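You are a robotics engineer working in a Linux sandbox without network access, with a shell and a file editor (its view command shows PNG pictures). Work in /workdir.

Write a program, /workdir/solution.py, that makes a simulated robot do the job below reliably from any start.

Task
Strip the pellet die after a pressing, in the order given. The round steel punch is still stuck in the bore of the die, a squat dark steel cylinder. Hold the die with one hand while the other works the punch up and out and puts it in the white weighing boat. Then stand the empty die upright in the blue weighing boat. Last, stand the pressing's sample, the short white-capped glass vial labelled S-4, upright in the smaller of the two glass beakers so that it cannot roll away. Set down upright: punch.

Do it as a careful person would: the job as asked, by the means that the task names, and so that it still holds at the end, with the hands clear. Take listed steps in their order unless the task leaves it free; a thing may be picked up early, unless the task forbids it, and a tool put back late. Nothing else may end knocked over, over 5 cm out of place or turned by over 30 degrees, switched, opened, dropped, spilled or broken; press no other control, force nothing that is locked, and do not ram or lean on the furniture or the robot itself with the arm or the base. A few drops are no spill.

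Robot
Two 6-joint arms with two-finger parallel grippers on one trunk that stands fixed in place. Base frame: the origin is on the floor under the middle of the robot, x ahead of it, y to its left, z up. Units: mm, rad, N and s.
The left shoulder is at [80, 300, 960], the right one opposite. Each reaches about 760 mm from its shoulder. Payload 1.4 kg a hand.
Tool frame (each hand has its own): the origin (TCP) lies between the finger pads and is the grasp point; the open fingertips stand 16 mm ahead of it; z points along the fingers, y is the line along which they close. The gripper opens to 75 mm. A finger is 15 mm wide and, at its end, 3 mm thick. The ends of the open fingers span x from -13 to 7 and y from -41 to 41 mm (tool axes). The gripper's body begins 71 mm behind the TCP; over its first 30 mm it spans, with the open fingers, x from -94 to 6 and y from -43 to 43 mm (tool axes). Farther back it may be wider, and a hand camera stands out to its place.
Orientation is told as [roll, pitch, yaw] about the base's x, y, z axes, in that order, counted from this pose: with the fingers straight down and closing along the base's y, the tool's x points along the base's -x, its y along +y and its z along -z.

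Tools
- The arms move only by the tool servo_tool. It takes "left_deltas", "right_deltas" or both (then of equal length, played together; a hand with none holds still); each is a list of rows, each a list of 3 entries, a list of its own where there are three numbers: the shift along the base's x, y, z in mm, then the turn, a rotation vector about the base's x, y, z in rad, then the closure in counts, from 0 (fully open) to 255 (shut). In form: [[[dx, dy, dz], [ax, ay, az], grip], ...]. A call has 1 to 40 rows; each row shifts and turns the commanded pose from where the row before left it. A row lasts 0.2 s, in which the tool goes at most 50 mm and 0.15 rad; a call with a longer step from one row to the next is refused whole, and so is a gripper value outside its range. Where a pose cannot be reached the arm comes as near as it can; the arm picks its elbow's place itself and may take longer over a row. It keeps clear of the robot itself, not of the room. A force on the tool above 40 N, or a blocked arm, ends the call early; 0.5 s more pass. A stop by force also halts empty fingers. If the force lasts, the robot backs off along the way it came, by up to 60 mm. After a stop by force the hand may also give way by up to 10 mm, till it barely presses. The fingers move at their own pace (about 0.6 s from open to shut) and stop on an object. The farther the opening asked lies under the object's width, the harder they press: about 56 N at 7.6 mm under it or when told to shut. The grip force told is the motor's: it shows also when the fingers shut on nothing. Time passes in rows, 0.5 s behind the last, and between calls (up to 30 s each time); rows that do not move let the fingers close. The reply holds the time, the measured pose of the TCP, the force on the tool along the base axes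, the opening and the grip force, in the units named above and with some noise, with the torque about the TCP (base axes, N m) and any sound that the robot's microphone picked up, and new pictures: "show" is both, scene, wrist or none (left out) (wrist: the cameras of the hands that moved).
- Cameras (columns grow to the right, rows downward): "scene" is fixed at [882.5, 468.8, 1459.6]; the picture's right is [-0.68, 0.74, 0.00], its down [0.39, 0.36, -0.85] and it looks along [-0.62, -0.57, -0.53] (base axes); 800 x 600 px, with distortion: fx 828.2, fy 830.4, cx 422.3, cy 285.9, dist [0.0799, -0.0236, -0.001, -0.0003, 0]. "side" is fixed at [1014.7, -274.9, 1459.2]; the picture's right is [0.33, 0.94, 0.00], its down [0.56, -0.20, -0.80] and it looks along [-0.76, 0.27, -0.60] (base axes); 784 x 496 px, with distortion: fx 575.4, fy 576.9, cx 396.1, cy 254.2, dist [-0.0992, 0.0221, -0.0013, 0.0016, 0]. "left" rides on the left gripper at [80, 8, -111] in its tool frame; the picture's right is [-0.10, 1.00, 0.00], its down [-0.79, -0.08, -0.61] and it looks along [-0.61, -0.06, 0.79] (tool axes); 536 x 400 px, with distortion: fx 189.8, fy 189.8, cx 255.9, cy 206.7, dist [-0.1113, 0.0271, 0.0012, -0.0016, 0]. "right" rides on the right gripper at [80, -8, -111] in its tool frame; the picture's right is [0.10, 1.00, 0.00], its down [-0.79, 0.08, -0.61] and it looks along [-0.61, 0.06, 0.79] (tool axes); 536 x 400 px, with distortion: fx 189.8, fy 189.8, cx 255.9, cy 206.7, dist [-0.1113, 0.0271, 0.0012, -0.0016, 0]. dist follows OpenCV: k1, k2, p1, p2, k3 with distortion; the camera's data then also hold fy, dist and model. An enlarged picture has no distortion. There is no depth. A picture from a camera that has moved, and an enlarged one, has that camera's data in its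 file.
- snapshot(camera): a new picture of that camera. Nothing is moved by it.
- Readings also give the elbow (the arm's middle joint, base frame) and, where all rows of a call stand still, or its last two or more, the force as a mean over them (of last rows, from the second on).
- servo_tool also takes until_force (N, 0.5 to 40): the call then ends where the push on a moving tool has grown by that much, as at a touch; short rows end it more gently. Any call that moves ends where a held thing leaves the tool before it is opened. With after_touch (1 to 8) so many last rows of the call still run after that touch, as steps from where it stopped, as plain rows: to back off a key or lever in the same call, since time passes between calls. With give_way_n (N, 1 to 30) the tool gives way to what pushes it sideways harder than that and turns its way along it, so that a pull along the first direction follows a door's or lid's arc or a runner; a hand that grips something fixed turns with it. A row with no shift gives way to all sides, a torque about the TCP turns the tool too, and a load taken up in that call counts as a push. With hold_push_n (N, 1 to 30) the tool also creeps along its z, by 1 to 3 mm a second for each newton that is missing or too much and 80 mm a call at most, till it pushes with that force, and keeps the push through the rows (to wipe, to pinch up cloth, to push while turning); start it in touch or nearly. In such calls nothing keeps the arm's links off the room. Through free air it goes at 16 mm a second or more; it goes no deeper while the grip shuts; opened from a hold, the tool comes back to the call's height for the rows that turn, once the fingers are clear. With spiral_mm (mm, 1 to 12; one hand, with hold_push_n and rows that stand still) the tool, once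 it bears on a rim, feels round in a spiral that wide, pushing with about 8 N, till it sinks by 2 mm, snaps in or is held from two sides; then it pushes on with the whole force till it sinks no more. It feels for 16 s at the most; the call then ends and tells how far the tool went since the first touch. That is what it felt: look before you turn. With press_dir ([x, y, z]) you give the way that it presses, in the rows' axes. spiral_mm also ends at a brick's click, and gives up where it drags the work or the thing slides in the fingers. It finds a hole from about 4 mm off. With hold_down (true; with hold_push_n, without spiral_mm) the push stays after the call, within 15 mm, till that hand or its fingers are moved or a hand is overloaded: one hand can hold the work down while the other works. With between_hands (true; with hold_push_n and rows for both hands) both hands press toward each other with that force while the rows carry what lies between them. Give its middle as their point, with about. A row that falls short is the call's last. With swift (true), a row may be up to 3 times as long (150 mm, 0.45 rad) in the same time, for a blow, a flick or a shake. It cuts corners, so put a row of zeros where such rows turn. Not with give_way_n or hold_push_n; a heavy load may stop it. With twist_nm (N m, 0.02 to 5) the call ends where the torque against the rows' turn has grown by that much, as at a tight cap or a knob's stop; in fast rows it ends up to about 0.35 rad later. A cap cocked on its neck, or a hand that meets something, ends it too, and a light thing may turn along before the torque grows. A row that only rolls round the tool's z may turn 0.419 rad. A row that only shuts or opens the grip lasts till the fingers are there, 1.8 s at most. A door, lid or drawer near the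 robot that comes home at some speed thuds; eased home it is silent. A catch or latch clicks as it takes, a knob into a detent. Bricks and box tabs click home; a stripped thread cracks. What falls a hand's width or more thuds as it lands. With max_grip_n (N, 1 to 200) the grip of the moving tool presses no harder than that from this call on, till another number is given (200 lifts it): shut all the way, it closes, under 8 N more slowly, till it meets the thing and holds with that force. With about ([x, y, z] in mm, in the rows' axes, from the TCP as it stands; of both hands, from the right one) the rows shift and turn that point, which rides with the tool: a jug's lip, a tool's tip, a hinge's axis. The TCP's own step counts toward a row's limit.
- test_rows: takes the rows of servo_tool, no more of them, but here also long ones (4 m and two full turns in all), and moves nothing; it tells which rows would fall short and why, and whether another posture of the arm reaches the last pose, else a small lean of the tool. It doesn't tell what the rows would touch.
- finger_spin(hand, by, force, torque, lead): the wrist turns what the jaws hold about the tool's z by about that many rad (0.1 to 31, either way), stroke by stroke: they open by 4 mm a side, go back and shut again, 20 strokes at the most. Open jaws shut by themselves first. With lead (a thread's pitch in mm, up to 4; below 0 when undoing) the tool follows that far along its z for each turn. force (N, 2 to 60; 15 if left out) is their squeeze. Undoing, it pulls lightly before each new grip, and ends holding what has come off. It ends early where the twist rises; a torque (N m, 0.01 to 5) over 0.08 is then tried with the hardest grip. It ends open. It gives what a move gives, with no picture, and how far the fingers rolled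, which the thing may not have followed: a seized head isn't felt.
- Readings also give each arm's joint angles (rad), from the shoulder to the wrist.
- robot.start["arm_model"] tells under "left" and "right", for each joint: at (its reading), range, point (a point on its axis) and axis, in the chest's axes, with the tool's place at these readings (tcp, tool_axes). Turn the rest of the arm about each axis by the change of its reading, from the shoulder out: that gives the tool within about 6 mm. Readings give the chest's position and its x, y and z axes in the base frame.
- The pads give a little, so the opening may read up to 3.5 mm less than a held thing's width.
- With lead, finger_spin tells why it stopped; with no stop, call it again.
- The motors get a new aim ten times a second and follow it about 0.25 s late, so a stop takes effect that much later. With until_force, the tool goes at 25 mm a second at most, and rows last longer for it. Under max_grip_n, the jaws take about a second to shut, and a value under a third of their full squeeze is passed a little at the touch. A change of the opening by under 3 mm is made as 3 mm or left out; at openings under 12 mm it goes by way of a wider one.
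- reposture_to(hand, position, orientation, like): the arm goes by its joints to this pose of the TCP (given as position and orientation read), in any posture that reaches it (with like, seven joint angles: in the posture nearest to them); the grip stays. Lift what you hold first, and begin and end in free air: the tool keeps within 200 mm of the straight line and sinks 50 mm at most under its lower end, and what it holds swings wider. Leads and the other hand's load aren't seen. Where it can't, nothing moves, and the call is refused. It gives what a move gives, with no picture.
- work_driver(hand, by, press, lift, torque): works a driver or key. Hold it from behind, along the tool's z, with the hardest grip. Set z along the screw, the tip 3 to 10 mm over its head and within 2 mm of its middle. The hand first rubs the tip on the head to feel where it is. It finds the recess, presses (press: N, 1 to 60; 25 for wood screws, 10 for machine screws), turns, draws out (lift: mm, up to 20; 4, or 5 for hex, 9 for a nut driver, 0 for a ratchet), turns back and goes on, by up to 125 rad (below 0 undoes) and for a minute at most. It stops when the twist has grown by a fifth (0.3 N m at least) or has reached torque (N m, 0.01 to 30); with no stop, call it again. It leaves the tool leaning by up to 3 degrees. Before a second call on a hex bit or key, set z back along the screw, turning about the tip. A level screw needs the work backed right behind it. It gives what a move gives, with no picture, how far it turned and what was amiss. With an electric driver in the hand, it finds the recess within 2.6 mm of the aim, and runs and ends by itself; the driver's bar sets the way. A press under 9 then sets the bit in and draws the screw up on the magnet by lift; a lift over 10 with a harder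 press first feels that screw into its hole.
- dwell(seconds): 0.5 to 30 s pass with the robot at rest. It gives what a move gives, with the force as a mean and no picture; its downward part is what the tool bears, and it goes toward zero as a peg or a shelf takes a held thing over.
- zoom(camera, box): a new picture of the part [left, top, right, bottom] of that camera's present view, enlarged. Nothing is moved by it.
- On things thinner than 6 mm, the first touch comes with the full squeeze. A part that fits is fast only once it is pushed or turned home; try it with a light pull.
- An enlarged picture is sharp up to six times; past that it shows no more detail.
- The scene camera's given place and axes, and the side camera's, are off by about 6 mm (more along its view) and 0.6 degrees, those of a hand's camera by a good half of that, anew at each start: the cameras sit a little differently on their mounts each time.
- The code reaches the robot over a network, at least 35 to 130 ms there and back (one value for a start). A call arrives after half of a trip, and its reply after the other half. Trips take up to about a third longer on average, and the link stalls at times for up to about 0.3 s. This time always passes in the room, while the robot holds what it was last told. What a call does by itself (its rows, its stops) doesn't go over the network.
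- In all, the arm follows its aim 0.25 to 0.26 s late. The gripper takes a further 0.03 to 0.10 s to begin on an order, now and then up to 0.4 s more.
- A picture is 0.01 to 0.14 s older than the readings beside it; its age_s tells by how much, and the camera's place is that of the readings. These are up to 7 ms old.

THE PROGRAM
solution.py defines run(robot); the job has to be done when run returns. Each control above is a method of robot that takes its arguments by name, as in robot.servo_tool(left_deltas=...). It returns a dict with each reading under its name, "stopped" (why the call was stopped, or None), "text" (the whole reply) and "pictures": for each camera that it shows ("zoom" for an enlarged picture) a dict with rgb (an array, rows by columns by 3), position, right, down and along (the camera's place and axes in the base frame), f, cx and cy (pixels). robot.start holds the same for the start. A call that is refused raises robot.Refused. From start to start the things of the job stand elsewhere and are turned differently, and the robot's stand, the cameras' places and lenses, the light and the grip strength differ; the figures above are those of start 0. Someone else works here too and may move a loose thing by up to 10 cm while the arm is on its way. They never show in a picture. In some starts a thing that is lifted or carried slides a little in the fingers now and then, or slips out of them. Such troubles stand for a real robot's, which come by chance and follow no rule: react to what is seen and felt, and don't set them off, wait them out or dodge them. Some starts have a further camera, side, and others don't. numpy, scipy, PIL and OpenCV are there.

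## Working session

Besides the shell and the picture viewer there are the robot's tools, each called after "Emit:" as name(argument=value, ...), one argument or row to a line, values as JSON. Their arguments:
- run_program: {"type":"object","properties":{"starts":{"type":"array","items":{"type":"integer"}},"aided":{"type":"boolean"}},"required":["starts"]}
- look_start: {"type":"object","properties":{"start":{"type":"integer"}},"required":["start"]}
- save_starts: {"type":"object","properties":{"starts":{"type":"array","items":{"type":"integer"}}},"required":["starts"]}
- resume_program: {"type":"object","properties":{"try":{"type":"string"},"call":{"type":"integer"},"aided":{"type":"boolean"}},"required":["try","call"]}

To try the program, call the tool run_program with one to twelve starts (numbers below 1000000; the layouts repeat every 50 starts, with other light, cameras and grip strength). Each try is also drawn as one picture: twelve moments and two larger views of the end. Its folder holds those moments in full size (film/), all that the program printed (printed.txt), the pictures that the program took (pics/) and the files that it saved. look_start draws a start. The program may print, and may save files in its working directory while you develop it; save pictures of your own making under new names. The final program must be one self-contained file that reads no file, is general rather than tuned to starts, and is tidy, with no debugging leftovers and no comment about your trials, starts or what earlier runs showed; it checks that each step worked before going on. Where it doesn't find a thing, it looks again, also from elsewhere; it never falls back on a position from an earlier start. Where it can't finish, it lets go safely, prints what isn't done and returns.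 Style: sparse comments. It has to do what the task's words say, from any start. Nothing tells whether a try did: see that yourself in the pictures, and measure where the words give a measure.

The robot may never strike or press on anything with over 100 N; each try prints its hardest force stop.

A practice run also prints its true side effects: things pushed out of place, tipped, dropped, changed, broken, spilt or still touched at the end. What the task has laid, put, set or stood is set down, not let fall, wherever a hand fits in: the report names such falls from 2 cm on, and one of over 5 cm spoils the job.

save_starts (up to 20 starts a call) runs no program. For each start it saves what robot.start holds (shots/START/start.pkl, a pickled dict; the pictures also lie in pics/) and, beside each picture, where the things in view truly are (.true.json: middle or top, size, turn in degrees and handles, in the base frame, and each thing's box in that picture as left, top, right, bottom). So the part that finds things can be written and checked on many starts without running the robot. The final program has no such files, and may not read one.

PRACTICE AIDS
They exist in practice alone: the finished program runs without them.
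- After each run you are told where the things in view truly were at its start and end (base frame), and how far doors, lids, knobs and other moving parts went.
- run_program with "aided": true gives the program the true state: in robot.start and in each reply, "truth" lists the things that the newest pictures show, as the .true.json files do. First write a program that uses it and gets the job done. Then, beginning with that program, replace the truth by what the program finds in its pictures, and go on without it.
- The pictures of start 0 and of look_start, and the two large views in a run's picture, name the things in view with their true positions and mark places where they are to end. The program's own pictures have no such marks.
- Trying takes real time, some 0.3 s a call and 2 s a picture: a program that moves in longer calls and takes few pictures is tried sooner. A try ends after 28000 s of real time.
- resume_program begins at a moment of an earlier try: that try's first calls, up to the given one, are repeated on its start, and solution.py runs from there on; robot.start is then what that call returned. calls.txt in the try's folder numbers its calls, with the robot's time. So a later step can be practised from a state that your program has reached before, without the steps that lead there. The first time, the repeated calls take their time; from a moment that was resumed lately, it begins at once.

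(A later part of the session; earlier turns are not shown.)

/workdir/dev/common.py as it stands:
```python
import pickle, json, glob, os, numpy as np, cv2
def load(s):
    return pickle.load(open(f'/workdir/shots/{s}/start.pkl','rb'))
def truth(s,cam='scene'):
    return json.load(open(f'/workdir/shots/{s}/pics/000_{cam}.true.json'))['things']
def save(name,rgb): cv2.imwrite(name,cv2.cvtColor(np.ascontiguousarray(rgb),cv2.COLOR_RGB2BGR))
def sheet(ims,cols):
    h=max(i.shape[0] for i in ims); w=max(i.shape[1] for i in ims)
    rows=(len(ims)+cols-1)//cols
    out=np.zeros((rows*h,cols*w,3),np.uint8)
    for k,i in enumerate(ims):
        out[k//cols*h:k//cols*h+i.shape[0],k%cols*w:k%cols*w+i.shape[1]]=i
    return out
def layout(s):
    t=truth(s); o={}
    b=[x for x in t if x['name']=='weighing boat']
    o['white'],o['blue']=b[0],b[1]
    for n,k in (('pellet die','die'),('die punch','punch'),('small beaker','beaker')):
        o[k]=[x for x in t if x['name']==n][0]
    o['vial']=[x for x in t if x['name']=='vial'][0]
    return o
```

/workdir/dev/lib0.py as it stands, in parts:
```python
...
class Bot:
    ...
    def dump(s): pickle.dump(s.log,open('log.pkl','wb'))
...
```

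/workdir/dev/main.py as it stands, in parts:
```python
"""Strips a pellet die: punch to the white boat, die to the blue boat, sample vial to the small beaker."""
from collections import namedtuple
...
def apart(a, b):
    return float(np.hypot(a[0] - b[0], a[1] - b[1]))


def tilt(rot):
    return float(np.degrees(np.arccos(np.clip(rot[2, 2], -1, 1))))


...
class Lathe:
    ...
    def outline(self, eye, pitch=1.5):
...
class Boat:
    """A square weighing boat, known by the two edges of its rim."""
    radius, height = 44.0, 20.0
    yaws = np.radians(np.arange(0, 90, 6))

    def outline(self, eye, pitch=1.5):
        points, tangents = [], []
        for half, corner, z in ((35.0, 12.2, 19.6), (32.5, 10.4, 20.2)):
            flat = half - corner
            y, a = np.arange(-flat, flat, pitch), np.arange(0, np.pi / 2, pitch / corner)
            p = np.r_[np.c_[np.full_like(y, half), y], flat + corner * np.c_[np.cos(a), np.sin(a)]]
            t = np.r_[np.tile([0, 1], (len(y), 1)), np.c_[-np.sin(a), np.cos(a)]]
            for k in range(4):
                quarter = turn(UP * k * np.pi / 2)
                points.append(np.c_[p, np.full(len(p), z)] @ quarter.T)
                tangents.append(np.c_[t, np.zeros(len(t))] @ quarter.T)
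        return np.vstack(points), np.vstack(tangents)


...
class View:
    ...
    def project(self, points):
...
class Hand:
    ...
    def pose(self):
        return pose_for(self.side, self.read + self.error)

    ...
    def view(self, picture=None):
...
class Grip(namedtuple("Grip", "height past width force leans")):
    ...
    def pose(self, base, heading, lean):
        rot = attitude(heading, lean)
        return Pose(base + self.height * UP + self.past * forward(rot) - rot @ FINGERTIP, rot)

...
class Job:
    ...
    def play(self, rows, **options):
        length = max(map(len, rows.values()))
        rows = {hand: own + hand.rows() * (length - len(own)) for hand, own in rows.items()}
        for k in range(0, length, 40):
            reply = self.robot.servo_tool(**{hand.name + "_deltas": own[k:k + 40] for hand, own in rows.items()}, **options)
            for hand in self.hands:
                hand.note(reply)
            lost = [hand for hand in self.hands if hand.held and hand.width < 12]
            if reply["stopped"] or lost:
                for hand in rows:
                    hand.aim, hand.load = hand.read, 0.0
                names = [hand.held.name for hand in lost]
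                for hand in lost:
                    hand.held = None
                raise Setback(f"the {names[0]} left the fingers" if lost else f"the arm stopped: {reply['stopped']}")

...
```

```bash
        """Go through those stations, looking at each; returns the thing's place as this hand sees it."""
        for stage in stages:
            station = self.stations(grip.pose(place, heading, lean))[stage]
            if stage == 0:
                hand.opening = grip.opening
                self.move({hand: self.route(hand, station, 35)}, 40, within=5)
            else:
                self.move({hand: [station]}, (0, 20, 12, 6)[stage], within=(0, 3, 2, 1)[stage])
            if stage < 3:
                seen = self.sight(hand, thing, place, (36, 15, 9)[stage])
                if seen is None or apart(seen, place) > (35, 12, 8)[stage]:
                    raise Setback(f"the {thing.name} isn't where it was")
                place = seen
        return place

    def close_on(self, hand, thing, grip, where):
        self.grip(hand, 0, grip.force)
        if abs(hand.width - grip.width + 1) > 4:
            raise Setback(f"the fingers missed the {thing.name}")
        hand.take(thing, where)
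        hand.hold.pos[1] = 0.0

    def weigh(self, hand, bias):
        hand.load = float(np.clip(hand.bearing(bias), 0, 8))

    def pick(self, hand, thing, grip, heading, lean):
        place = self.approach(hand, thing, grip, heading, lean, thing.pos, range(4))
        bias, grasp = hand.bias, hand.pose
        self.close_on(hand, thing, grip, Sighting(place))
        self.move({hand: [shifted(grasp, 0, 14)]}, 7, within=3)
        self.weigh(hand, bias)
        self.check_hold(hand)

    def put(self, hand, vessel):
        """Stand the cargo in the vessel and let go."""
        thing, rim = hand.held, vessel.shape.height

        def over(place, height):
            pose = hand.standing(on_bench(place, height), heading)
            if vessel is self.beaker:
                pose = shifted(pose, -np.clip(0.42 * (180 - tilt(pose.rot) - 19) - LIFT_VIAL.past, 0, 9))
            return pose

        for _ in range(4):
            rating, heading = max((self.place_rating(hand, vessel, thing, hand.standing(vessel.pos, h)), h) for h in HEADINGS)
            if rating < -1:
                raise Setback(f"the {vessel.name} is out of this hand's reach")
            self.move({hand: self.route(hand, shifted(over(vessel.pos, rim + 14), 15), 20)}, 20, within=3)
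            place = self.sight(hand, vessel, vessel.pos, 30)
            if place is not None:
                break
            if not self.locate(vessel, [hand, *self.fixed]):
                raise Setback(f"the {vessel.name} isn't to be seen")
        else:
            raise Setback(f"the {vessel.name} isn't where it was")
        for height in (rim + 8, 18) if rim > 40 else (rim + 6,):
            self.check_hold(hand)
            self.move({hand: [over(place, height)]}, 12, within=1.5)
            seen = self.sight(hand, vessel, place, 9)
            place = place if seen is None else seen
        self.check_hold(hand)
        self.move({hand: [over(place, vessel.floor + 5)]}, 8, within=1)
        landing = over(place, vessel.floor)
        self.play({hand: hand.rows([shifted(landing, 0, -1)], 1.5, load=-0.6)})
        if hand.pose.pos[2] - landing.pos[2] > 5:
            raise Setback(f"the {thing.name} doesn't reach the floor of the {vessel.name}")
        vessel.pos, thing.pos = place, on_bench(hand.cargo.pos, vessel.floor)
        self.let_go(hand, 4 if vessel is self.beaker else 12)

    def let_go(self, hand, gap):
        hand.held, here = None, hand.pose
        self.grip(hand, min(hand.width + gap + 1, OPEN))
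        hand.load = 0.0
        self.move({hand: [shifted(here, 0, 25), shifted(here, 0, 50)]}, 12)

    def pull(self, bias):
        """Draw the punch straight up while the other hand presses the die to the bench."""
        puller, holder = self.left, self.right
        start, steady, steady_bias, force = puller.pose, holder.pose, holder.bias, 2.0
        for _ in range(40):
            rise = puller.pose.pos[2] - start.pos[2]
            if rise > 44:
                return
            puller.load = force = min(force, 30.0)
            self.play({puller: puller.rows([shifted(start, 0, rise + 5)], 3, bias=bias),
                       holder: holder.rows([steady], load=-max(force, 4.0), bias=steady_bias)})
            force = puller.bearing(bias)
        raise Setback("the punch won't come out")

    def strip(self):
        puller, holder, die = self.left, self.right, self.die
        self.survey(self.blue, self.white, die, self.beaker, self.vial)
        rating, hold_heading, pull_heading = self.plan_pull(die.pos)
        if rating < 0:
            raise Setback("the hands don't fit round the die")
        hold = holder, die, HOLD_DIE, hold_heading, HOLD_DIE.leans[0]
        pull = puller, die, PULL_PUNCH, pull_heading, PULL_PUNCH.leans[0]
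        held_at = self.approach(*hold, die.pos, (0, 1))
        pulled_at = self.approach(*pull, die.pos, range(4))
        bias = puller.bias
        self.close_on(puller, self.punch, PULL_PUNCH, Sighting(pulled_at + UP * PUNCH_SEAT))
        self.move({holder: [shifted(HOLD_DIE.pose(held_at, *hold[3:]), 20, 10)]}, 15)
        die.pos = self.approach(*hold, held_at, (2, 3))
        self.close_on(holder, die, HOLD_DIE, Sighting(die.pos))
        start = puller.pose
        self.pull(bias)
        die.shape = DIE
        self.move({puller: [shifted(start, 0, 52)]}, 10, within=3)
        self.weigh(puller, bias)
        self.move({puller: [shifted(start, 45, 52)]}, 15)
        self.check_hold(puller)
        self.put(puller, self.white)
        self.play({holder: holder.rows([holder.pose], load=0.0)})
        self.let_go(holder, 22)
        self.park(*self.hands)

    def transfer(self, thing, vessel, grip):
        self.survey(thing, vessel)
        hand, heading, lean, rating = self.plan_transfer(thing, vessel, grip)
        self.pick(hand, thing, grip, heading, lean)
        self.put(hand, vessel)
        self.park(hand)

    def work(self):
        self.move({hand: [shifted(hand.pose, 0, 100), hand.home] for hand in self.hands}, 40)
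        for hand in self.hands:
            self.calibrate(hand)
        self.strip()
        self.transfer(self.die, self.blue, LIFT_DIE)
        self.transfer(self.vial, self.beaker, LIFT_VIAL)


def run(robot):
    try:
        Job(robot).work()
    except Setback as setback:
        print("Not done:", setback)
E
cat > t5.py <<'E'
from main import *
from common import load,layout
import time
class R: pass
for s in range(40):
    r=R(); r.start=load(s); j=Job(r); lay=layout(s); t=time.time()
    for k in ('die','white','blue','vial','beaker'): getattr(j,k).pos=on_bench(lay[k]['centre'])
    a=j.plan_pull(j.die.pos)
    g=gap_between(placed(hand_spheres(75),HOLD_DIE.pose(j.die.pos,a[1],57)),placed(hand_spheres(34),PULL_PUNCH.pose(j.die.pos,a[2],63)))
    w=max((j.place_rating(j.left,j.white,j.punch,PULL_PUNCH.pose(j.white.pos-8*UP,h,63)),h) for h in HEADINGS)
    j.die.shape=DIE
    b=j.plan_transfer(j.die,j.blue,LIFT_DIE); j.die.pos=j.blue.pos
    c=j.plan_transfer(j.vial,j.beaker,LIFT_VIAL)
    print(s,lay['die']['centre'][:2],'pull %.2f %d %d gap %.1f'%(*a,g),'white %.2f %d'%w,'| die',b[0].name,'%d %d %.2f'%b[1:],'| vial',c[0].name,'%d %d %.2f'%c[1:],round(time.time()-t,1))
E
python t5.py
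```

```text
0 [450.0, -50.0] pull 0.83 75 -70 gap 5.8 white 1.00 -20 | die right 30 35 0.73 | vial right 10 20 0.79 0.8
1 [500.0, 0.0] pull 1.30 90 -90 gap 17.3 white 1.00 -5 | die right 30 35 0.73 | vial right 10 32 0.64 0.7
2 [500.0, 0.0] pull 0.71 75 -65 gap 2.9 white 1.00 -25 | die right 30 30 0.79 | vial right 10 38 0.57 0.7
3 [400.0, -50.0] pull 1.16 40 -105 gap 5.8 white 1.00 -15 | die right 10 30 0.79 | vial right 10 20 0.79 0.8
4 [400.0, 50.0] pull 1.27 105 -60 gap 15.7 white 0.96 -50 | die right 50 30 0.79 | vial right 90 20 0.79 0.8
5 [500.0, 50.0] pull 1.26 90 -65 gap 12.0 white 1.00 -15 | die left -30 45 0.61 | vial right 20 28 0.69 0.7
6 [450.0, 0.0] pull 1.30 100 -80 gap 17.3 white 1.00 -15 | die right 40 40 0.67 | vial right 20 24 0.74 0.8
7 [500.0, 50.0] pull 1.28 90 -75 gap 15.7 white 1.00 -10 | die left -30 45 0.61 | vial right 20 30 0.67 0.7
8 [500.0, 0.0] pull 0.57 80 -100 gap 17.3 white 1.00 -20 | die left -30 45 0.61 | vial right 10 30 0.67 0.7
9 [450.0, 0.0] pull 1.26 65 -100 gap 15.7 white 0.96 -55 | die right 40 35 0.73 | vial right 20 20 0.79 0.8
10 [450.0, -50.0] pull 1.30 90 -90 gap 17.3 white 1.00 -30 | die right 30 30 0.79 | vial right 10 22 0.77 0.8
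11 [450.0, 0.0] pull 1.26 65 -100 gap 15.7 white 0.95 40 | die right 40 30 0.79 | vial right 20 30 0.67 0.8
12 [500.0, -50.0] pull 1.30 90 -90 gap 17.3 white 0.97 10 | die right 30 50 0.55 | vial right 10 34 0.62 0.7
13 [450.0, -50.0] pull 1.24 50 -100 gap 8.8 white 0.95 15 | die right 20 30 0.79 | vial right 10 22 0.76 0.8
14 [450.0, -50.0] pull 1.27 65 -100 gap 15.7 white 0.96 15 | die right 30 30 0.79 | vial right 10 24 0.74 0.8
15 [500.0, -50.0] pull 1.30 90 -90 gap 17.3 white 0.97 -35 | die left -40 40 0.67 | vial right 10 36 0.59 0.7
16 [450.0, 50.0] pull 0.71 45 -95 gap 2.9 white 1.00 -5 | die left -30 30 0.79 | vial right 20 26 0.71 0.7
17 [450.0, 0.0] pull 0.71 40 -100 gap 2.9 white 1.00 -10 | die left -40 35 0.73 | vial right 20 20 0.79 0.7
18 [500.0, -50.0] pull 0.71 40 -100 gap 2.9 white 1.00 -5 | die right 30 50 0.55 | vial right 10 22 0.76 0.7
19 [450.0, 50.0] pull 1.30 95 -85 gap 17.3 white 1.00 -5 | die right 40 35 0.73 | vial right 20 20 0.79 0.8
20 [450.0, 50.0] pull 1.30 95 -85 gap 17.3 white 1.00 10 | die left -30 30 0.74 | vial right 20 20 0.79 0.8
21 [450.0, 0.0] pull 1.30 95 -85 gap 17.3 white 1.00 -10 | die left -40 40 0.67 | vial right 20 28 0.69 0.7
22 [500.0, 50.0] pull 1.30 90 -90 gap 17.3 white 1.00 5 | die left -30 50 0.55 | vial right 20 20 0.79 0.7
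23 [450.0, 50.0] pull 1.16 65 -95 gap 15.1 white 0.97 0 | die right 70 30 0.79 | vial right 20 26 0.72 0.8
24 [500.0, 0.0] pull 1.30 90 -90 gap 17.3 white 1.00 0 | die left -30 35 0.73 | vial right 10 28 0.69 0.8
25 [450.0, -50.0] pull 1.30 90 -90 gap 17.3 white 0.95 30 | die left -40 40 0.67 | vial right 10 20 0.79 0.8
26 [500.0, 0.0] pull 1.21 95 -50 gap 5.8 white 1.00 -20 | die left -30 45 0.61 | vial right 10 34 0.62 0.7
27 [400.0, -50.0] pull 1.27 65 -100 gap 15.7 white 1.00 -30 | die right 40 30 0.79 | vial right 10 22 0.76 0.8
28 [400.0, -50.0] pull 1.28 65 -105 gap 16.6 white 0.95 -45 | die right 40 30 0.79 | vial right 10 20 0.79 0.8
29 [450.0, 0.0] pull 1.30 90 -90 gap 17.3 white 1.00 0 | die left -40 30 0.77 | vial right 20 22 0.76 0.8
30 [500.0, -50.0] pull -0.15 30 -100 gap -2.1 white 1.00 -5 | die right -30 40 0.66 | vial right 10 26 0.72 0.7
31 [400.0, -50.0] pull 1.26 95 -65 gap 15.1 white 0.97 5 | die right 40 30 0.79 | vial right 10 20 0.79 0.8
32 [450.0, 0.0] pull 1.30 90 -90 gap 17.3 white 0.95 -60 | die left -40 30 0.74 | vial right 20 24 0.74 0.7
33 [450.0, 0.0] pull 1.23 60 -100 gap 15.1 white 0.98 -30 | die right 40 30 0.79 | vial right 20 36 0.59 0.7
34 [500.0, 50.0] pull 0.68 55 -95 gap 8.8 white 1.00 -20 | die left -30 40 0.67 | vial right 20 38 0.57 0.6
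35 [500.0, 0.0] pull 1.05 60 -85 gap 5.8 white 1.00 -15 | die right 30 40 0.61 | vial right 10 26 0.71 0.7
36 [450.0, -50.0] pull 0.85 50 -95 gap 5.8 white 1.00 -15 | die right 30 35 0.73 | vial right 60 20 0.79 0.7
37 [450.0, -50.0] pull 1.24 65 -105 gap 16.6 white 0.98 -40 | die right 30 30 0.79 | vial right 10 22 0.76 0.7
38 [500.0, 50.0] pull -1.00 0 0 gap -67.0 white 1.00 -10 | die right 20 55 0.49 | vial right 20 32 0.64 0.7
39 [450.0, 0.0] pull 1.30 90 -90 gap 17.3 white 1.00 -15 | die left -40 30 0.79 | vial right 20 38 0.57 0.8
```

```bash
cd /workdir/dev; cat > wrap.py <<'E'
import sys, pickle, time, traceback, functools
import main
from main import *
from common import save, sheet
np.set_printoptions(precision=1,suppress=True,linewidth=200)
LOG=open('log.txt','w'); IMS=[]; S=dict(clock=0,truth=None,ctx='',n=0); REC=[]
def P(*a): print('%5.1f #%d'%(S['clock'],S['n']),*a,file=LOG,flush=True)
def overlay(view,shape,s,text):
    im=(255*(view.rgb/255.)**.75).astype(np.uint8)
    local,_=shape.outline(s.rot.T@(view.eye-s.pos),pitch=2.5)
    for u in view.project(s.pos+local@s.rot.T): cv2.circle(im,(int(round(u[0])),int(round(u[1]))),1,(255,0,0),-1)
    im=cv2.resize(im,(400,300),interpolation=cv2.INTER_AREA)
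    cv2.putText(im,text,(4,16),0,0.5,(255,255,0),2); return im
def shape_name(shape):
    for k in ('DIE','PUNCH','VIAL','BEAKER','BOAT'):
        if shape is getattr(main,k): return k
    return type(shape).__name__ if not isinstance(shape,Lathe) else 'LOADED%d'%(shape.height-59)
_search=main.search
def search(view,shape,prior,spread,reach,*a,**k):
    s=_search(view,shape,prior,spread,reach,*a,**k); name=shape_name(shape)
    kind='held' if spread is main.HELD_SPREAD else 'look'
    P(f'  {kind}[{len(IMS)}]',S['cam'],name,'%.2f'%s.score,s.pos,'d',s.pos-prior.pos,'tilt %.1f'%tilt(s.rot),truth_of(name,s))
    IMS.append(overlay(view,shape,s,f'{len(IMS)} {S["cam"]} {kind} {name} {s.score:.2f}'))
    REC.append(dict(name=name,kind=kind,cam=S['cam'],jpg=cv2.imencode('.png',view.rgb)[1],geo=(view.eye,view.axes,view.focal,view.centre),prior=tuple(prior),reach=reach,s=tuple(s),truth=S['truth']))
    return s
main.search=search
def truth_of(name,s):
    key={'DIE':'pellet die','PUNCH':'die punch','VIAL':'vial','BEAKER':'small beaker','BOAT':'weighing boat'}.get(name,'pellet die' if name[:4]=='LOAD' else None)
    c=[t for t in S['truth'] or [] if t['name']==key]
    if not c: return ''
    t=min(c,key=lambda t:apart(t['centre'],s.pos)); return f"| true {np.array(t['centre'])} tilt {t.get('tilt')}"
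class Spy:
    def __init__(s,robot): s.r=robot; s.start=robot.start; s.Refused=robot.Refused
    def __getattr__(s,k):
        f=getattr(s.r,k)
        def call(**a):
            r=f(**a); S['n']+=1
            if r.get('clock'): S['clock']=r['clock']
            if 'camera' in a: S['cam']=a['camera']; S['truth']=r.get('truth')
            if r.get('stopped'): P('STOPPED',r['stopped'])
            if k=='servo_tool' and 'sound' in r['text'].lower(): P('TEXT',[l for l in r['text'].split('\n') if 'sound' in l.lower()])
            return r
        return call
def show(v):
    if isinstance(v,(Hand,Thing)): return v.name
    if isinstance(v,Grip): return ''
    if isinstance(v,(Pose,Sighting)): return str(v.pos)
    if isinstance(v,float): return '%.2f'%v
    if isinstance(v,(tuple,list)): return '('+' '.join(map(show,v))+')'
    return str(v)
def trace(name,before=False,after=None):
    f=getattr(Job,name,None)
    if f is None: return
    def g(self,*a,**k):
        if before: P('>',name,*map(show,a))
        try: r=f(self,*a,**k)
        except Setback as e:
            if before: P('!',name,e)
            raise
        if not before: P(name,*map(show,a),'=',show(r),after(self,*a) if after else '')
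        return r
    setattr(Job,name,g)
for n in ('strip','transfer','pick','put','pull','let_go','park','recover','make_room','set_down','raise_up','verify'): trace(n,True)
for n in ('locate','plan_pull','plan_transfer'): trace(n)
trace('grip',after=lambda j,h,*a:f'width {h.width}')
trace('weigh',after=lambda j,h,*a:f'load {h.load:.1f}')
trace('calibrate',after=lambda j,h:h.mount)
trace('check_hold',after=lambda j,h:f'hold {h.hold.pos} swing {np.degrees(np.arctan2(h.hold.rot[0,2],-h.hold.rot[2,2])):.1f} side {np.degrees(h.hold.rot[1,2]):.1f} w {h.width}')
_move=Job.move
def move(self,paths,step=30.0,within=None):
    n=S['n']; _move(self,paths,step,within)
    for h,p in paths.items():
        e=h.pose.pos-p[-1].pos
        if np.linalg.norm(e)>(within*1.5 if within else 15): P('  MOVE off',h.name,e,'calls',S['n']-n,'q',np.degrees(h.read))
Job.move=move
_play=Job.play
def play(self,rows,**o):
    _play(self,rows,**o)
    if S.get('verbose') or sys._getframe(1).f_code.co_name in('pull','put','set_down'): P('   at',*[f'{h.name} {h.pose.pos} tilt {180-tilt(h.pose.rot):.1f} load {h.load:.1f}' for h in rows])
Job.play=play
def run(robot):
    t=time.time()
    try: main.run(Spy(robot))
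    finally:
        P('end; real',round(time.time()-t))
        for k in range(0,len(IMS),20): cv2.imwrite(f'looks{k//20}.jpg',cv2.cvtColor(sheet(IMS[k:k+20],5),cv2.COLOR_RGB2BGR))
        pickle.dump(REC,open('rec.pkl','wb'))
E
cat > ../solution.py <<'E'
import sys; sys.path.insert(0,'/workdir/dev')
from wrap import run
E
df -h /workdir | tail -1; du -sh /workdir/runs
```

```text
/dev/vda        252G  1.9G   80G   3% /
252M	/workdir/runs
```

Emit:
run_program(
  starts=[1],
  aided=true,
)

```text
start 1: the program ran to its end; ended at 172 s after 167 calls; force stops 0; side effects: beaker small was pushed out of place; picture: runs/010_start1/film.png
truly, at the start (base frame, mm): pellet die middle [500.0, 0.0, 880.0], turned -90.0 degrees; die punch middle [500.0, 0.0, 893.0], turned -90.0 degrees; weighing boat middle [579.0, 235.0, 870.0], turned 61.0 degrees; weighing boat middle [596.0, -118.0, 870.0], turned 10.0 degrees; vial middle [460.0, -200.0, 890.0], turned -90.0 degrees; small beaker middle [573.0, -339.0, 898.0], turned 14.0 degrees; vial cap middle [460.0, -200.0, 917.0], turned -90.0 degrees; stirring rod middle [680.0, -350.0, 863.0], turned -88.0 degrees; teaspoon middle [690.0, 230.0, 867.0], turned -86.0 degrees; tall vial middle [700.0, 450.0, 908.0], turned -90.0 degrees; vial cap middle [700.0, 450.0, 953.0], turned -90.0 degrees; pellet press power button middle [780.0, -405.0, 955.0], slid to -0.0 (shut 0.0, open 2.0); balance tare button middle [802.0, 200.0, 917.0], slid to -0.0 (shut 0.0, open 2.0); pellet press release button middle [807.0, -405.0, 976.0], slid to -0.0 (shut 0.0, open 2.0); top bench unit drawer middle [650.0, -600.0, 688.0], slid to 0.0 (shut 0.0, open 475.0); tall vial middle [700.0, 627.0, 911.0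], turned -80.0 degrees
truly, at the end (base frame, mm): pellet die middle [598.0, -118.0, 888.0], turned -105.0 degrees; die punch middle [576.0, 237.0, 889.0], turned -14.0 degrees; weighing boat middle [579.0, 235.0, 870.0], turned 61.0 degrees; weighing boat middle [598.0, -118.0, 870.0], turned 10.0 degrees; vial middle [564.0, -337.0, 893.0], turned -104.0 degrees; small beaker middle [563.0, -335.0, 898.0], turned -33.0 degrees; vial cap middle [564.0, -337.0, 920.0], turned -104.0 degrees; vial cap middle [700.0, 450.0, 953.0], turned -90.0 degrees; stirring rod middle [680.0, -350.0, 863.0], turned -88.0 degrees; tall vial middle [700.0, 450.0, 908.0], turned -90.0 degrees; teaspoon middle [690.0, 230.0, 867.0], turned -86.0 degrees
truly, parts that move: pellet press power button slides from 0 (shut) to 2 (open) mm: -0 at the start, -0 to -0 on the way, -0 at the end; balance tare button slides from 0 (shut) to 2 (open) mm: -0 at the start, -0 to -0 on the way, -0 at the end; pellet press release button slides from 0 (shut) to 2 (open) mm: -0 at the start, -0 to -0 on the way, -0 at the end; top bench unit drawer slides from 0 (shut) to 475 (open) mm: 0 at the start, 0 to 0 on the way, 0 at the end; balance right door slides from 0 (shut) to 150 (open) mm: 0 at the start, 0 to 0 on the way, 0 at the end; pellet press start button slides from 0 (shut) to 2 (open) mm: -0 at the start, -0 to -0 on the way, -0 at the end; pellet press guard door turns from 0 (shut) to 115 (open) degrees: 0 at the start, 0 to 0 on the way, 0 at the end; mixer cup slides from 0 (shut) to 3 (open) mm: -0 at the start, -0 to -0 on the way, -0 at the end
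```

```bash
cd /workdir/runs/010_start1; cut -c1-170 log.txt; ls
```

```text
  3.2 #3   look[0] left OpenFingers 0.85 [ 338.3  330.9 1060. ] d [-1.8  0.6  0.4] tilt 140.1 
  3.2 #3 calibrate left = None [-1.1 -0.6  1.5]
  4.1 #5   look[1] right OpenFingers 0.83 [ 338.6 -329.3 1059.6] d [-1.6  1.3  3.2] tilt 140.6 
  4.1 #5 calibrate right = None [ 0.8 -1.3  3.5]
  4.1 #5 > strip
  4.1 #7   look[2] scene BOAT 0.66 [580.4 217.5 863.8] d [ 3.4 -1.5  3.8] tilt 0.8 | true [579. 235. 870.] tilt 0
  4.1 #8   look[3] scene BOAT 0.84 [ 591.4 -119.6  846.7] d [ -5.6   3.4 -13.3] tilt 0.4 | true [ 596. -118.  870.] tilt 0
  4.1 #9   look[4] scene BOAT 0.34 [ 431.  -371.4  857.3] d [ 0.  13.6 -2.7] tilt 0.1 | true [ 596. -118.  870.] tilt 0
  4.1 #10   look[5] scene BOAT 0.30 [588.1 208.2 867.8] d [-10.9   1.2   7.8] tilt 0.2 | true [579. 235. 870.] tilt 0
  4.1 #10 locate blue boat = True 
  4.1 #12   look[6] scene BOAT 0.66 [580.4 217.5 863.8] d [ 3.4 -1.5  3.8] tilt 0.8 | true [579. 235. 870.] tilt 0
  4.1 #13   look[7] scene BOAT 0.84 [ 591.4 -119.6  846.7] d [ -5.6   3.4 -13.3] tilt 0.4 | true [ 596. -118.  870.] tilt 0
  4.1 #14   look[8] scene BOAT 0.33 [ 432.  -384.2  858.7] d [ 1.  -1.2 -1.3] tilt 0.0 | true [ 596. -118.  870.] tilt 0
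  4.1 #15   look[9] scene BOAT 0.35 [595.6 204.7 866.9] d [-3.4 -2.3  6.9] tilt 0.2 | true [579. 235. 870.] tilt 0
  4.1 #15 locate white boat = True 
  4.1 #17   look[10] scene LOADED0 0.78 [495.3  -3.4 847.4] d [ -5.7   5.6 -12.6] tilt 0.4 | true [500.   0. 880.] tilt 0
  4.1 #18   look[11] scene LOADED0 0.21 [ 615.6 -135.5  859.5] d [-1.4 -2.5 -0.5] tilt 0.1 | true [500.   0. 880.] tilt 0
  4.1 #19   look[12] scene LOADED0 0.28 [ 576.9 -340.2  866.6] d [-8.1  0.8  6.6] tilt 0.4 | true [500.   0. 880.] tilt 0
  4.1 #20   look[13] scene LOADED0 0.19 [802.1 286.5 854.3] d [-2.9 -6.5 -5.7] tilt 0.1 | true [500.   0. 880.] tilt 0
  4.1 #20 locate die = True 
  4.1 #22   look[14] scene BEAKER 0.75 [ 576.8 -341.4  862.6] d [-0.2 -0.4  2.6] tilt 0.5 | true [ 573. -339.  898.] tilt 0
  4.1 #23   look[15] scene BEAKER 0.48 [ 364.1 -190.9  865.7] d [1.1 0.1 5.7] tilt 0.5 | true [ 573. -339.  898.] tilt 0
  4.1 #24   look[16] scene BEAKER 0.43 [ 354.8 -186.7  869.8] d [15.8 -5.7  9.8] tilt 0.4 | true [ 573. -339.  898.] tilt 0
  4.1 #25   look[17] scene BEAKER 0.20 [813.1 292.2 861.4] d [8.1 1.2 1.4] tilt 0.5 | true [ 573. -339.  898.] tilt 0
  4.1 #25 locate small beaker = True 
  4.1 #27   look[18] scene VIAL 0.75 [ 462.  -205.3  859.4] d [ 1.  -0.3 -0.6] tilt 0.4 | true [ 460. -200.  890.] tilt 0
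  4.1 #28   look[19] scene VIAL 0.57 [686.6 462.3 866. ] d [-0.4 -8.7  6. ] tilt 0.2 | true [ 460. -200.  890.] tilt 0
  4.1 #29   look[20] scene VIAL 0.15 [792.6 311.  859.6] d [-0.4  0.  -0.4] tilt 0.0 | true [ 460. -200.  890.] tilt 0
  4.1 #30   look[21] scene VIAL 0.15 [788.6 231.8 859.4] d [-4.4 -1.2 -0.6] tilt 0.0 | true [ 460. -200.  890.] tilt 0
  4.1 #30 locate vial = True 
  4.1 #30 plan_pull [495.3  -3.4 860. ] = (1.30 95 -85) 
 22.4 #32   look[22] right LOADED0 0.64 [496.5   1.8 864.3] d [1.2 5.2 4.3] tilt 1.5 | true [500.   0. 880.] tilt 0
 23.9 #34   look[23] right LOADED0 0.67 [499.7  -1.7 859.9] d [ 0.   0.3 -0.1] tilt 0.3 | true [500.   0. 880.] tilt 0
 30.5 #36   look[24] left LOADED0 0.66 [493.9  -4.6 870.9] d [-1.3 -1.2 10.9] tilt 2.3 | true [500.   0. 880.] tilt 0
 31.7 #38   look[25] left LOADED0 0.66 [496.    1.4 860. ] d [-0.7 -0.7  0. ] tilt 0.4 | true [500.   0. 880.] tilt 0
 33.1 #40   look[26] left LOADED0 0.66 [496.    1.3 859.8] d [-0.5 -0.4 -0.2] tilt 1.2 | true [500.   0. 880.] tilt 0
 37.4 #44 grip left 0 200 = None width 33.0
 43.5 #51   MOVE off right [-0.3 -0.3 -3.3] calls 6 q [ 20.4  44.7  70.6  42.2  54.9 -61.5]
 43.5 #52   look[27] right LOADED0 0.62 [501.   -2.  861.1] d [ 0.9 -0.7  1.1] tilt 0.2 | true [500.   0. 880.] tilt 0
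 50.2 #59 grip right 0 200 = None width 51.5
 50.2 #59 > pull [ 0.  0. -0.  0. -0.  0.]
 51.2 #60    at left [495.8   8.7 922.5] tilt 63.0 load 2.0 right [501.  -13.9 891.8] tilt 56.5 load -4.0
 52.2 #61    at left [495.9   8.7 922.9] tilt 62.6 load 1.8 right [501.1 -13.9 892.1] tilt 56.5 load -4.0
 53.1 #62    at left [496.1   8.2 924.4] tilt 62.6 load 2.0 right [501.1 -13.9 892.1] tilt 56.5 load -4.0
 54.1 #63    at left [496.    8.8 925.8] tilt 62.7 load 2.5 right [501.1 -13.9 892.1] tilt 56.5 load -4.0
 55.1 #64    at left [496.4   8.7 927. ] tilt 62.5 load 2.8 right [501.1 -13.9 892.1] tilt 56.5 load -4.0
 56.1 #65    at left [496.4   8.3 927.3] tilt 62.5 load 3.4 right [501.1 -14.  892.1] tilt 56.5 load -4.0
 57.1 #66    at left [496.8   8.6 928.6] tilt 62.7 load 4.0 right [501.1 -14.  892.1] tilt 56.5 load -4.0
 58.0 #67    at left [496.4   8.4 931.4] tilt 62.9 load 4.3 right [501.2 -14.1 892.1] tilt 56.5 load -4.3
 59.0 #68    at left [496.7   8.5 935.6] tilt 63.0 load 4.3 right [501.1 -14.1 892.1] tilt 56.5 load -4.3
 60.0 #69    at left [496.7   8.1 939.4] tilt 62.9 load 4.3 right [501.  -14.  891.9] tilt 56.5 load -4.3
 61.1 #70    at left [496.3   8.1 945.8] tilt 63.0 load 4.5 right [501.1 -14.2 892. ] tilt 56.5 load -4.5
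 62.0 #71    at left [496.5   8.1 951.2] tilt 63.1 load 4.8 right [501.2 -14.3 891.8] tilt 56.5 load -4.8
 63.0 #72    at left [496.5   8.2 955.1] tilt 63.0 load 4.7 right [501.2 -14.3 891.9] tilt 56.5 load -4.7
 64.0 #73    at left [499.4   6.  965.9] tilt 64.0 load 4.6 right [501.2 -14.3 891.9] tilt 56.5 load -4.6
 64.8 #74 weigh left [ 0.  0. -0.  0. -0.  0.] = None load 2.7
 66.1 #76   held[28] left PUNCH 0.62 [491.5  43.9 920.1] d [-0.8 -0.2  0.5] tilt 0.9 | true [493.  41. 944.] tilt 1
 66.1 #76 check_hold left = None hold [43.2 -0.3 32. ] swing -62.1 side 0.1 w 33.0
 66.1 #76 > put left white boat
 72.5 #79   look[29] left BOAT 0.67 [578.2 238.3 864.6] d [-2.3 20.8  4.6] tilt 2.5 | true [579. 235. 870.] tilt 0
 72.5 #80   held[30] left PUNCH 0.68 [560.7 217.1 891.2] d [ 0.7 -0.1  0.1] tilt 1.6 | true [567. 216. 917.] tilt 2
 72.5 #80 check_hold left = None hold [42.7 -0.2 32.6] swing -61.8 side 0.0 w 33.0
 74.1 #82   look[31] left BOAT 0.70 [572.  235.1 860. ] d [-0.2 -0.   0. ] tilt 0.8 | true [579. 235. 870.] tilt 0
 74.1 #83   held[32] left PUNCH 0.67 [571.1 236.2 886.5] d [0.2 0.  0.1] tilt 0.2 | true [578. 236. 912.] tilt 0
 74.1 #83 check_hold left = None hold [42.6 -0.2 32.8] swing -61.6 side 0.1 w 33.0
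 79.3 #88    at left [560.9 238.6 914.5] tilt 61.4 load -0.6
 79.3 #88 > let_go left 12
 80.1 #89 grip left 46.00 = None width 45.8
 82.7 #91 > let_go right 22
 84.0 #92 grip right 74.50 = None width 74.6
 85.8 #93 > park left right
 92.4 #94 > transfer die blue boat 
 92.4 #95   look[33] scene DIE 0.81 [494.1  -4.4 847.3] d [ -6.5  -2.4 -12.7] tilt 0.5 | true [499.  -1. 880.] tilt 0
 92.4 #95 locate die = True 
 92.4 #96   look[34] scene BOAT 0.84 [ 591.4 -119.6  846.5] d [ -0.1   0.1 -13.5] tilt 0.4 | true [ 596. -118.  870.] tilt 0
 92.4 #96 locate blue boat = True 
 92.4 #96 plan_transfer die blue boat  = (right 30 35 0.73) 
 92.4 #96 > pick right die  30 35
 97.7 #98   look[35] right DIE 0.73 [499.   -1.4 860.2] d [4.9 2.9 0.2] tilt 0.5 | true [499.  -1. 880.] tilt 0
 99.1 #100   look[36] right DIE 0.74 [499.5  -5.4 860. ] d [ 1.6 -2.1 -0. ] tilt 0.2 | true [499.  -1. 880.] tilt 0
100.5 #102   look[37] right DIE 0.77 [499.2  -4.7 859.6] d [-0.4  0.3 -0.4] tilt 0.2 | true [499.  -1. 880.] tilt 0
105.6 #108   MOVE off right [0.  0.8 1.3] calls 6 q [34.5 36.7 76.9 31.1 -1.9  5.5]
107.0 #109 grip right 0 200 = None width 51.5
111.0 #113 weigh right [ 0.  0. -0. -0.  0. -0.] = None load 4.5
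111.0 #114   held[38] right DIE 0.70 [499.   -3.2 873.3] d [0.4 0.2 0.3] tilt 0.3 | true [498.  -1. 891.] tilt 1
111.0 #114 check_hold right = None hold [25.6  0.  37.4] swing -35.3 side -0.2 w 51.5
111.0 #114 > put right blue boat
114.8 #117   look[39] right BOAT 0.48 [ 595.8 -120.   860.1] d [ 4.5 -0.4  0.1] tilt 0.4 | true [ 596. -118.  870.] tilt 0
114.8 #118   look[40] scene BOAT 0.60 [ 591.4 -119.7  846.8] d [  0.   -0.1 -13.2] tilt 0.4 | true [ 596. -118.  870.] tilt 0
114.8 #118 locate blue boat (right scene side) = True 
116.8 #120   look[41] right BOAT 0.48 [ 596.6 -121.9  860.5] d [ 5.2 -2.2  0.5] tilt 0.5 | true [ 596. -118.  870.] tilt 0
116.8 #121   held[42] right DIE 0.71 [ 575.7 -122.8  893.7] d [-0.8 -0.3 -0.4] tilt 0.3 | true [ 577. -119.  913.] tilt 0
116.8 #121 check_hold right = None hold [25.9 -0.  37.1] swing -35.4 side 0.0 w 51.5
118.4 #123   look[43] right BOAT 0.57 [ 595.5 -122.8  859.7] d [ 0.4 -1.5 -0.3] tilt 0.1 | true [ 596. -118.  870.] tilt 0
118.4 #124   held[44] right DIE 0.74 [ 593.4 -120.1  886.4] d [ 0.  -0.1  0.3] tilt 0.1 | true [ 595. -116.  906.] tilt 0
118.4 #124 check_hold right = None hold [25.9 -0.  37.1] swing -35.4 side 0.0 w 51.5
124.0 #130   MOVE off right [1.3 1.5 1. ] calls 6 q [18.7 45.5 60.6 37.5 -1.2  4.6]
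125.6 #131    at right [ 595.9 -122.9  911. ] tilt 36.3 load -0.6
125.6 #131 > let_go right 12
126.6 #132 grip right 64.50 = None width 64.6
128.6 #133 > park right
133.2 #134 > transfer vial small beaker 
133.2 #135   look[45] scene VIAL 0.75 [ 462.1 -205.3  859.5] d [ 0.1 -0.  -0.5] tilt 0.4 | true [ 460. -200.  890.] tilt 0
133.2 #135 locate vial = True 
133.2 #136   look[46] scene BEAKER 0.75 [ 576.8 -341.4  862.7] d [ 0.1 -0.   2.7] tilt 0.5 | true [ 573. -339.  898.] tilt 0
133.2 #136 locate small beaker = True 
133.2 #136 plan_transfer vial small beaker  = (right 10 32 0.64) 
133.2 #136 > pick right vial  10 32
137.1 #138   look[47] right VIAL 0.65 [ 456.  -202.4  861.1] d [-6.1  2.9  1.1] tilt 0.8 | true [ 460. -200.  890.] tilt 0
138.3 #140   look[48] right VIAL 0.68 [ 454.1 -203.   859.5] d [ 0.4  0.2 -0.5] tilt 0.4 | true [ 460. -200.  890.] tilt 0
139.7 #142   look[49] right VIAL 0.61 [ 454.  -203.2  859.2] d [ 0.5 -0.1 -0.8] tilt 0.4 | true [ 460. -200.  890.] tilt 0
143.2 #144 grip right 0 20 = None width 23.4
144.4 #145 weigh right [-0.  0. -0.  0. -0. -0.] = None load 0.4
144.4 #146   held[50] right VIAL 0.57 [ 453.5 -203.3  871.3] d [ 0.4  0.  -0.2] tilt 0.2 | true [ 459. -200.  901.] tilt 0
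144.4 #146 check_hold right = None hold [30.1 -0.4 61.3] swing -31.6 side 0.1 w 23.4
144.4 #146 > put right small beaker
148.6 #149   look[51] right BEAKER 0.69 [ 564.4 -340.8  860.5] d [-12.4   0.6   0.5] tilt 1.5 | true [ 573. -339.  898.] tilt 0
148.6 #150   held[52] right VIAL 0.48 [ 571.1 -339.4  951.4] d [-0.5  0.2  1.8] tilt 7.5 | true [ 572. -339.  980.] tilt 1
148.6 #150 check_hold right = None hold [29.5 -0.3 59.5] swing -24.7 side -0.3 w 23.4
159.8 #156   MOVE off right [-30.3   2.5 -58.2] calls 6 q [-4.3 55.7 27.3 83.9 -0.2  2. ]
159.8 #157   look[53] right BEAKER 0.29 [ 567.7 -344.7  850.8] d [-4.4 -4.6 -9.2] tilt 3.3 | true [ 535. -334.  898.] tilt 0
159.8 #158   held[54] right VIAL 0.60 [ 530.3 -336.4  884.8] d [ 1.8 -0.4 -2.4] tilt 16.7 | true [ 541. -335.  913.] tilt 18
159.8 #158 check_hold right = None hold [28.4 -0.5 62.4] swing -29.5 side 0.3 w 23.4
163.4 #161   look[55] right BEAKER 0.64 [ 563.8 -338.8  859.9] d [-8.3  1.2 -0.1] tilt 0.1 | true [ 564. -334.  898.] tilt 0
163.4 #162   held[56] right VIAL 0.54 [ 576.2 -340.3  878.4] d [ 0.3 -0.  -0.3] tilt 0.6 | true [ 576. -337.  909.] tilt 1
163.4 #162 check_hold right = None hold [28.2 -0.5 62.8] swing -29.4 side 0.3 w 23.4
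166.1 #164    at right [ 559.9 -338.3  931.6] tilt 29.4 load -0.6
166.1 #164 > let_go right 4
167.3 #165 grip right 28.40 = None width 27.8
169.1 #166 > park right
172.5 #167 end; real 345
calls.txt
film
film.png
log.txt
looks0.jpg
looks1.jpg
looks2.jpg
pics
printed.txt
rec.pkl
solution.py
```

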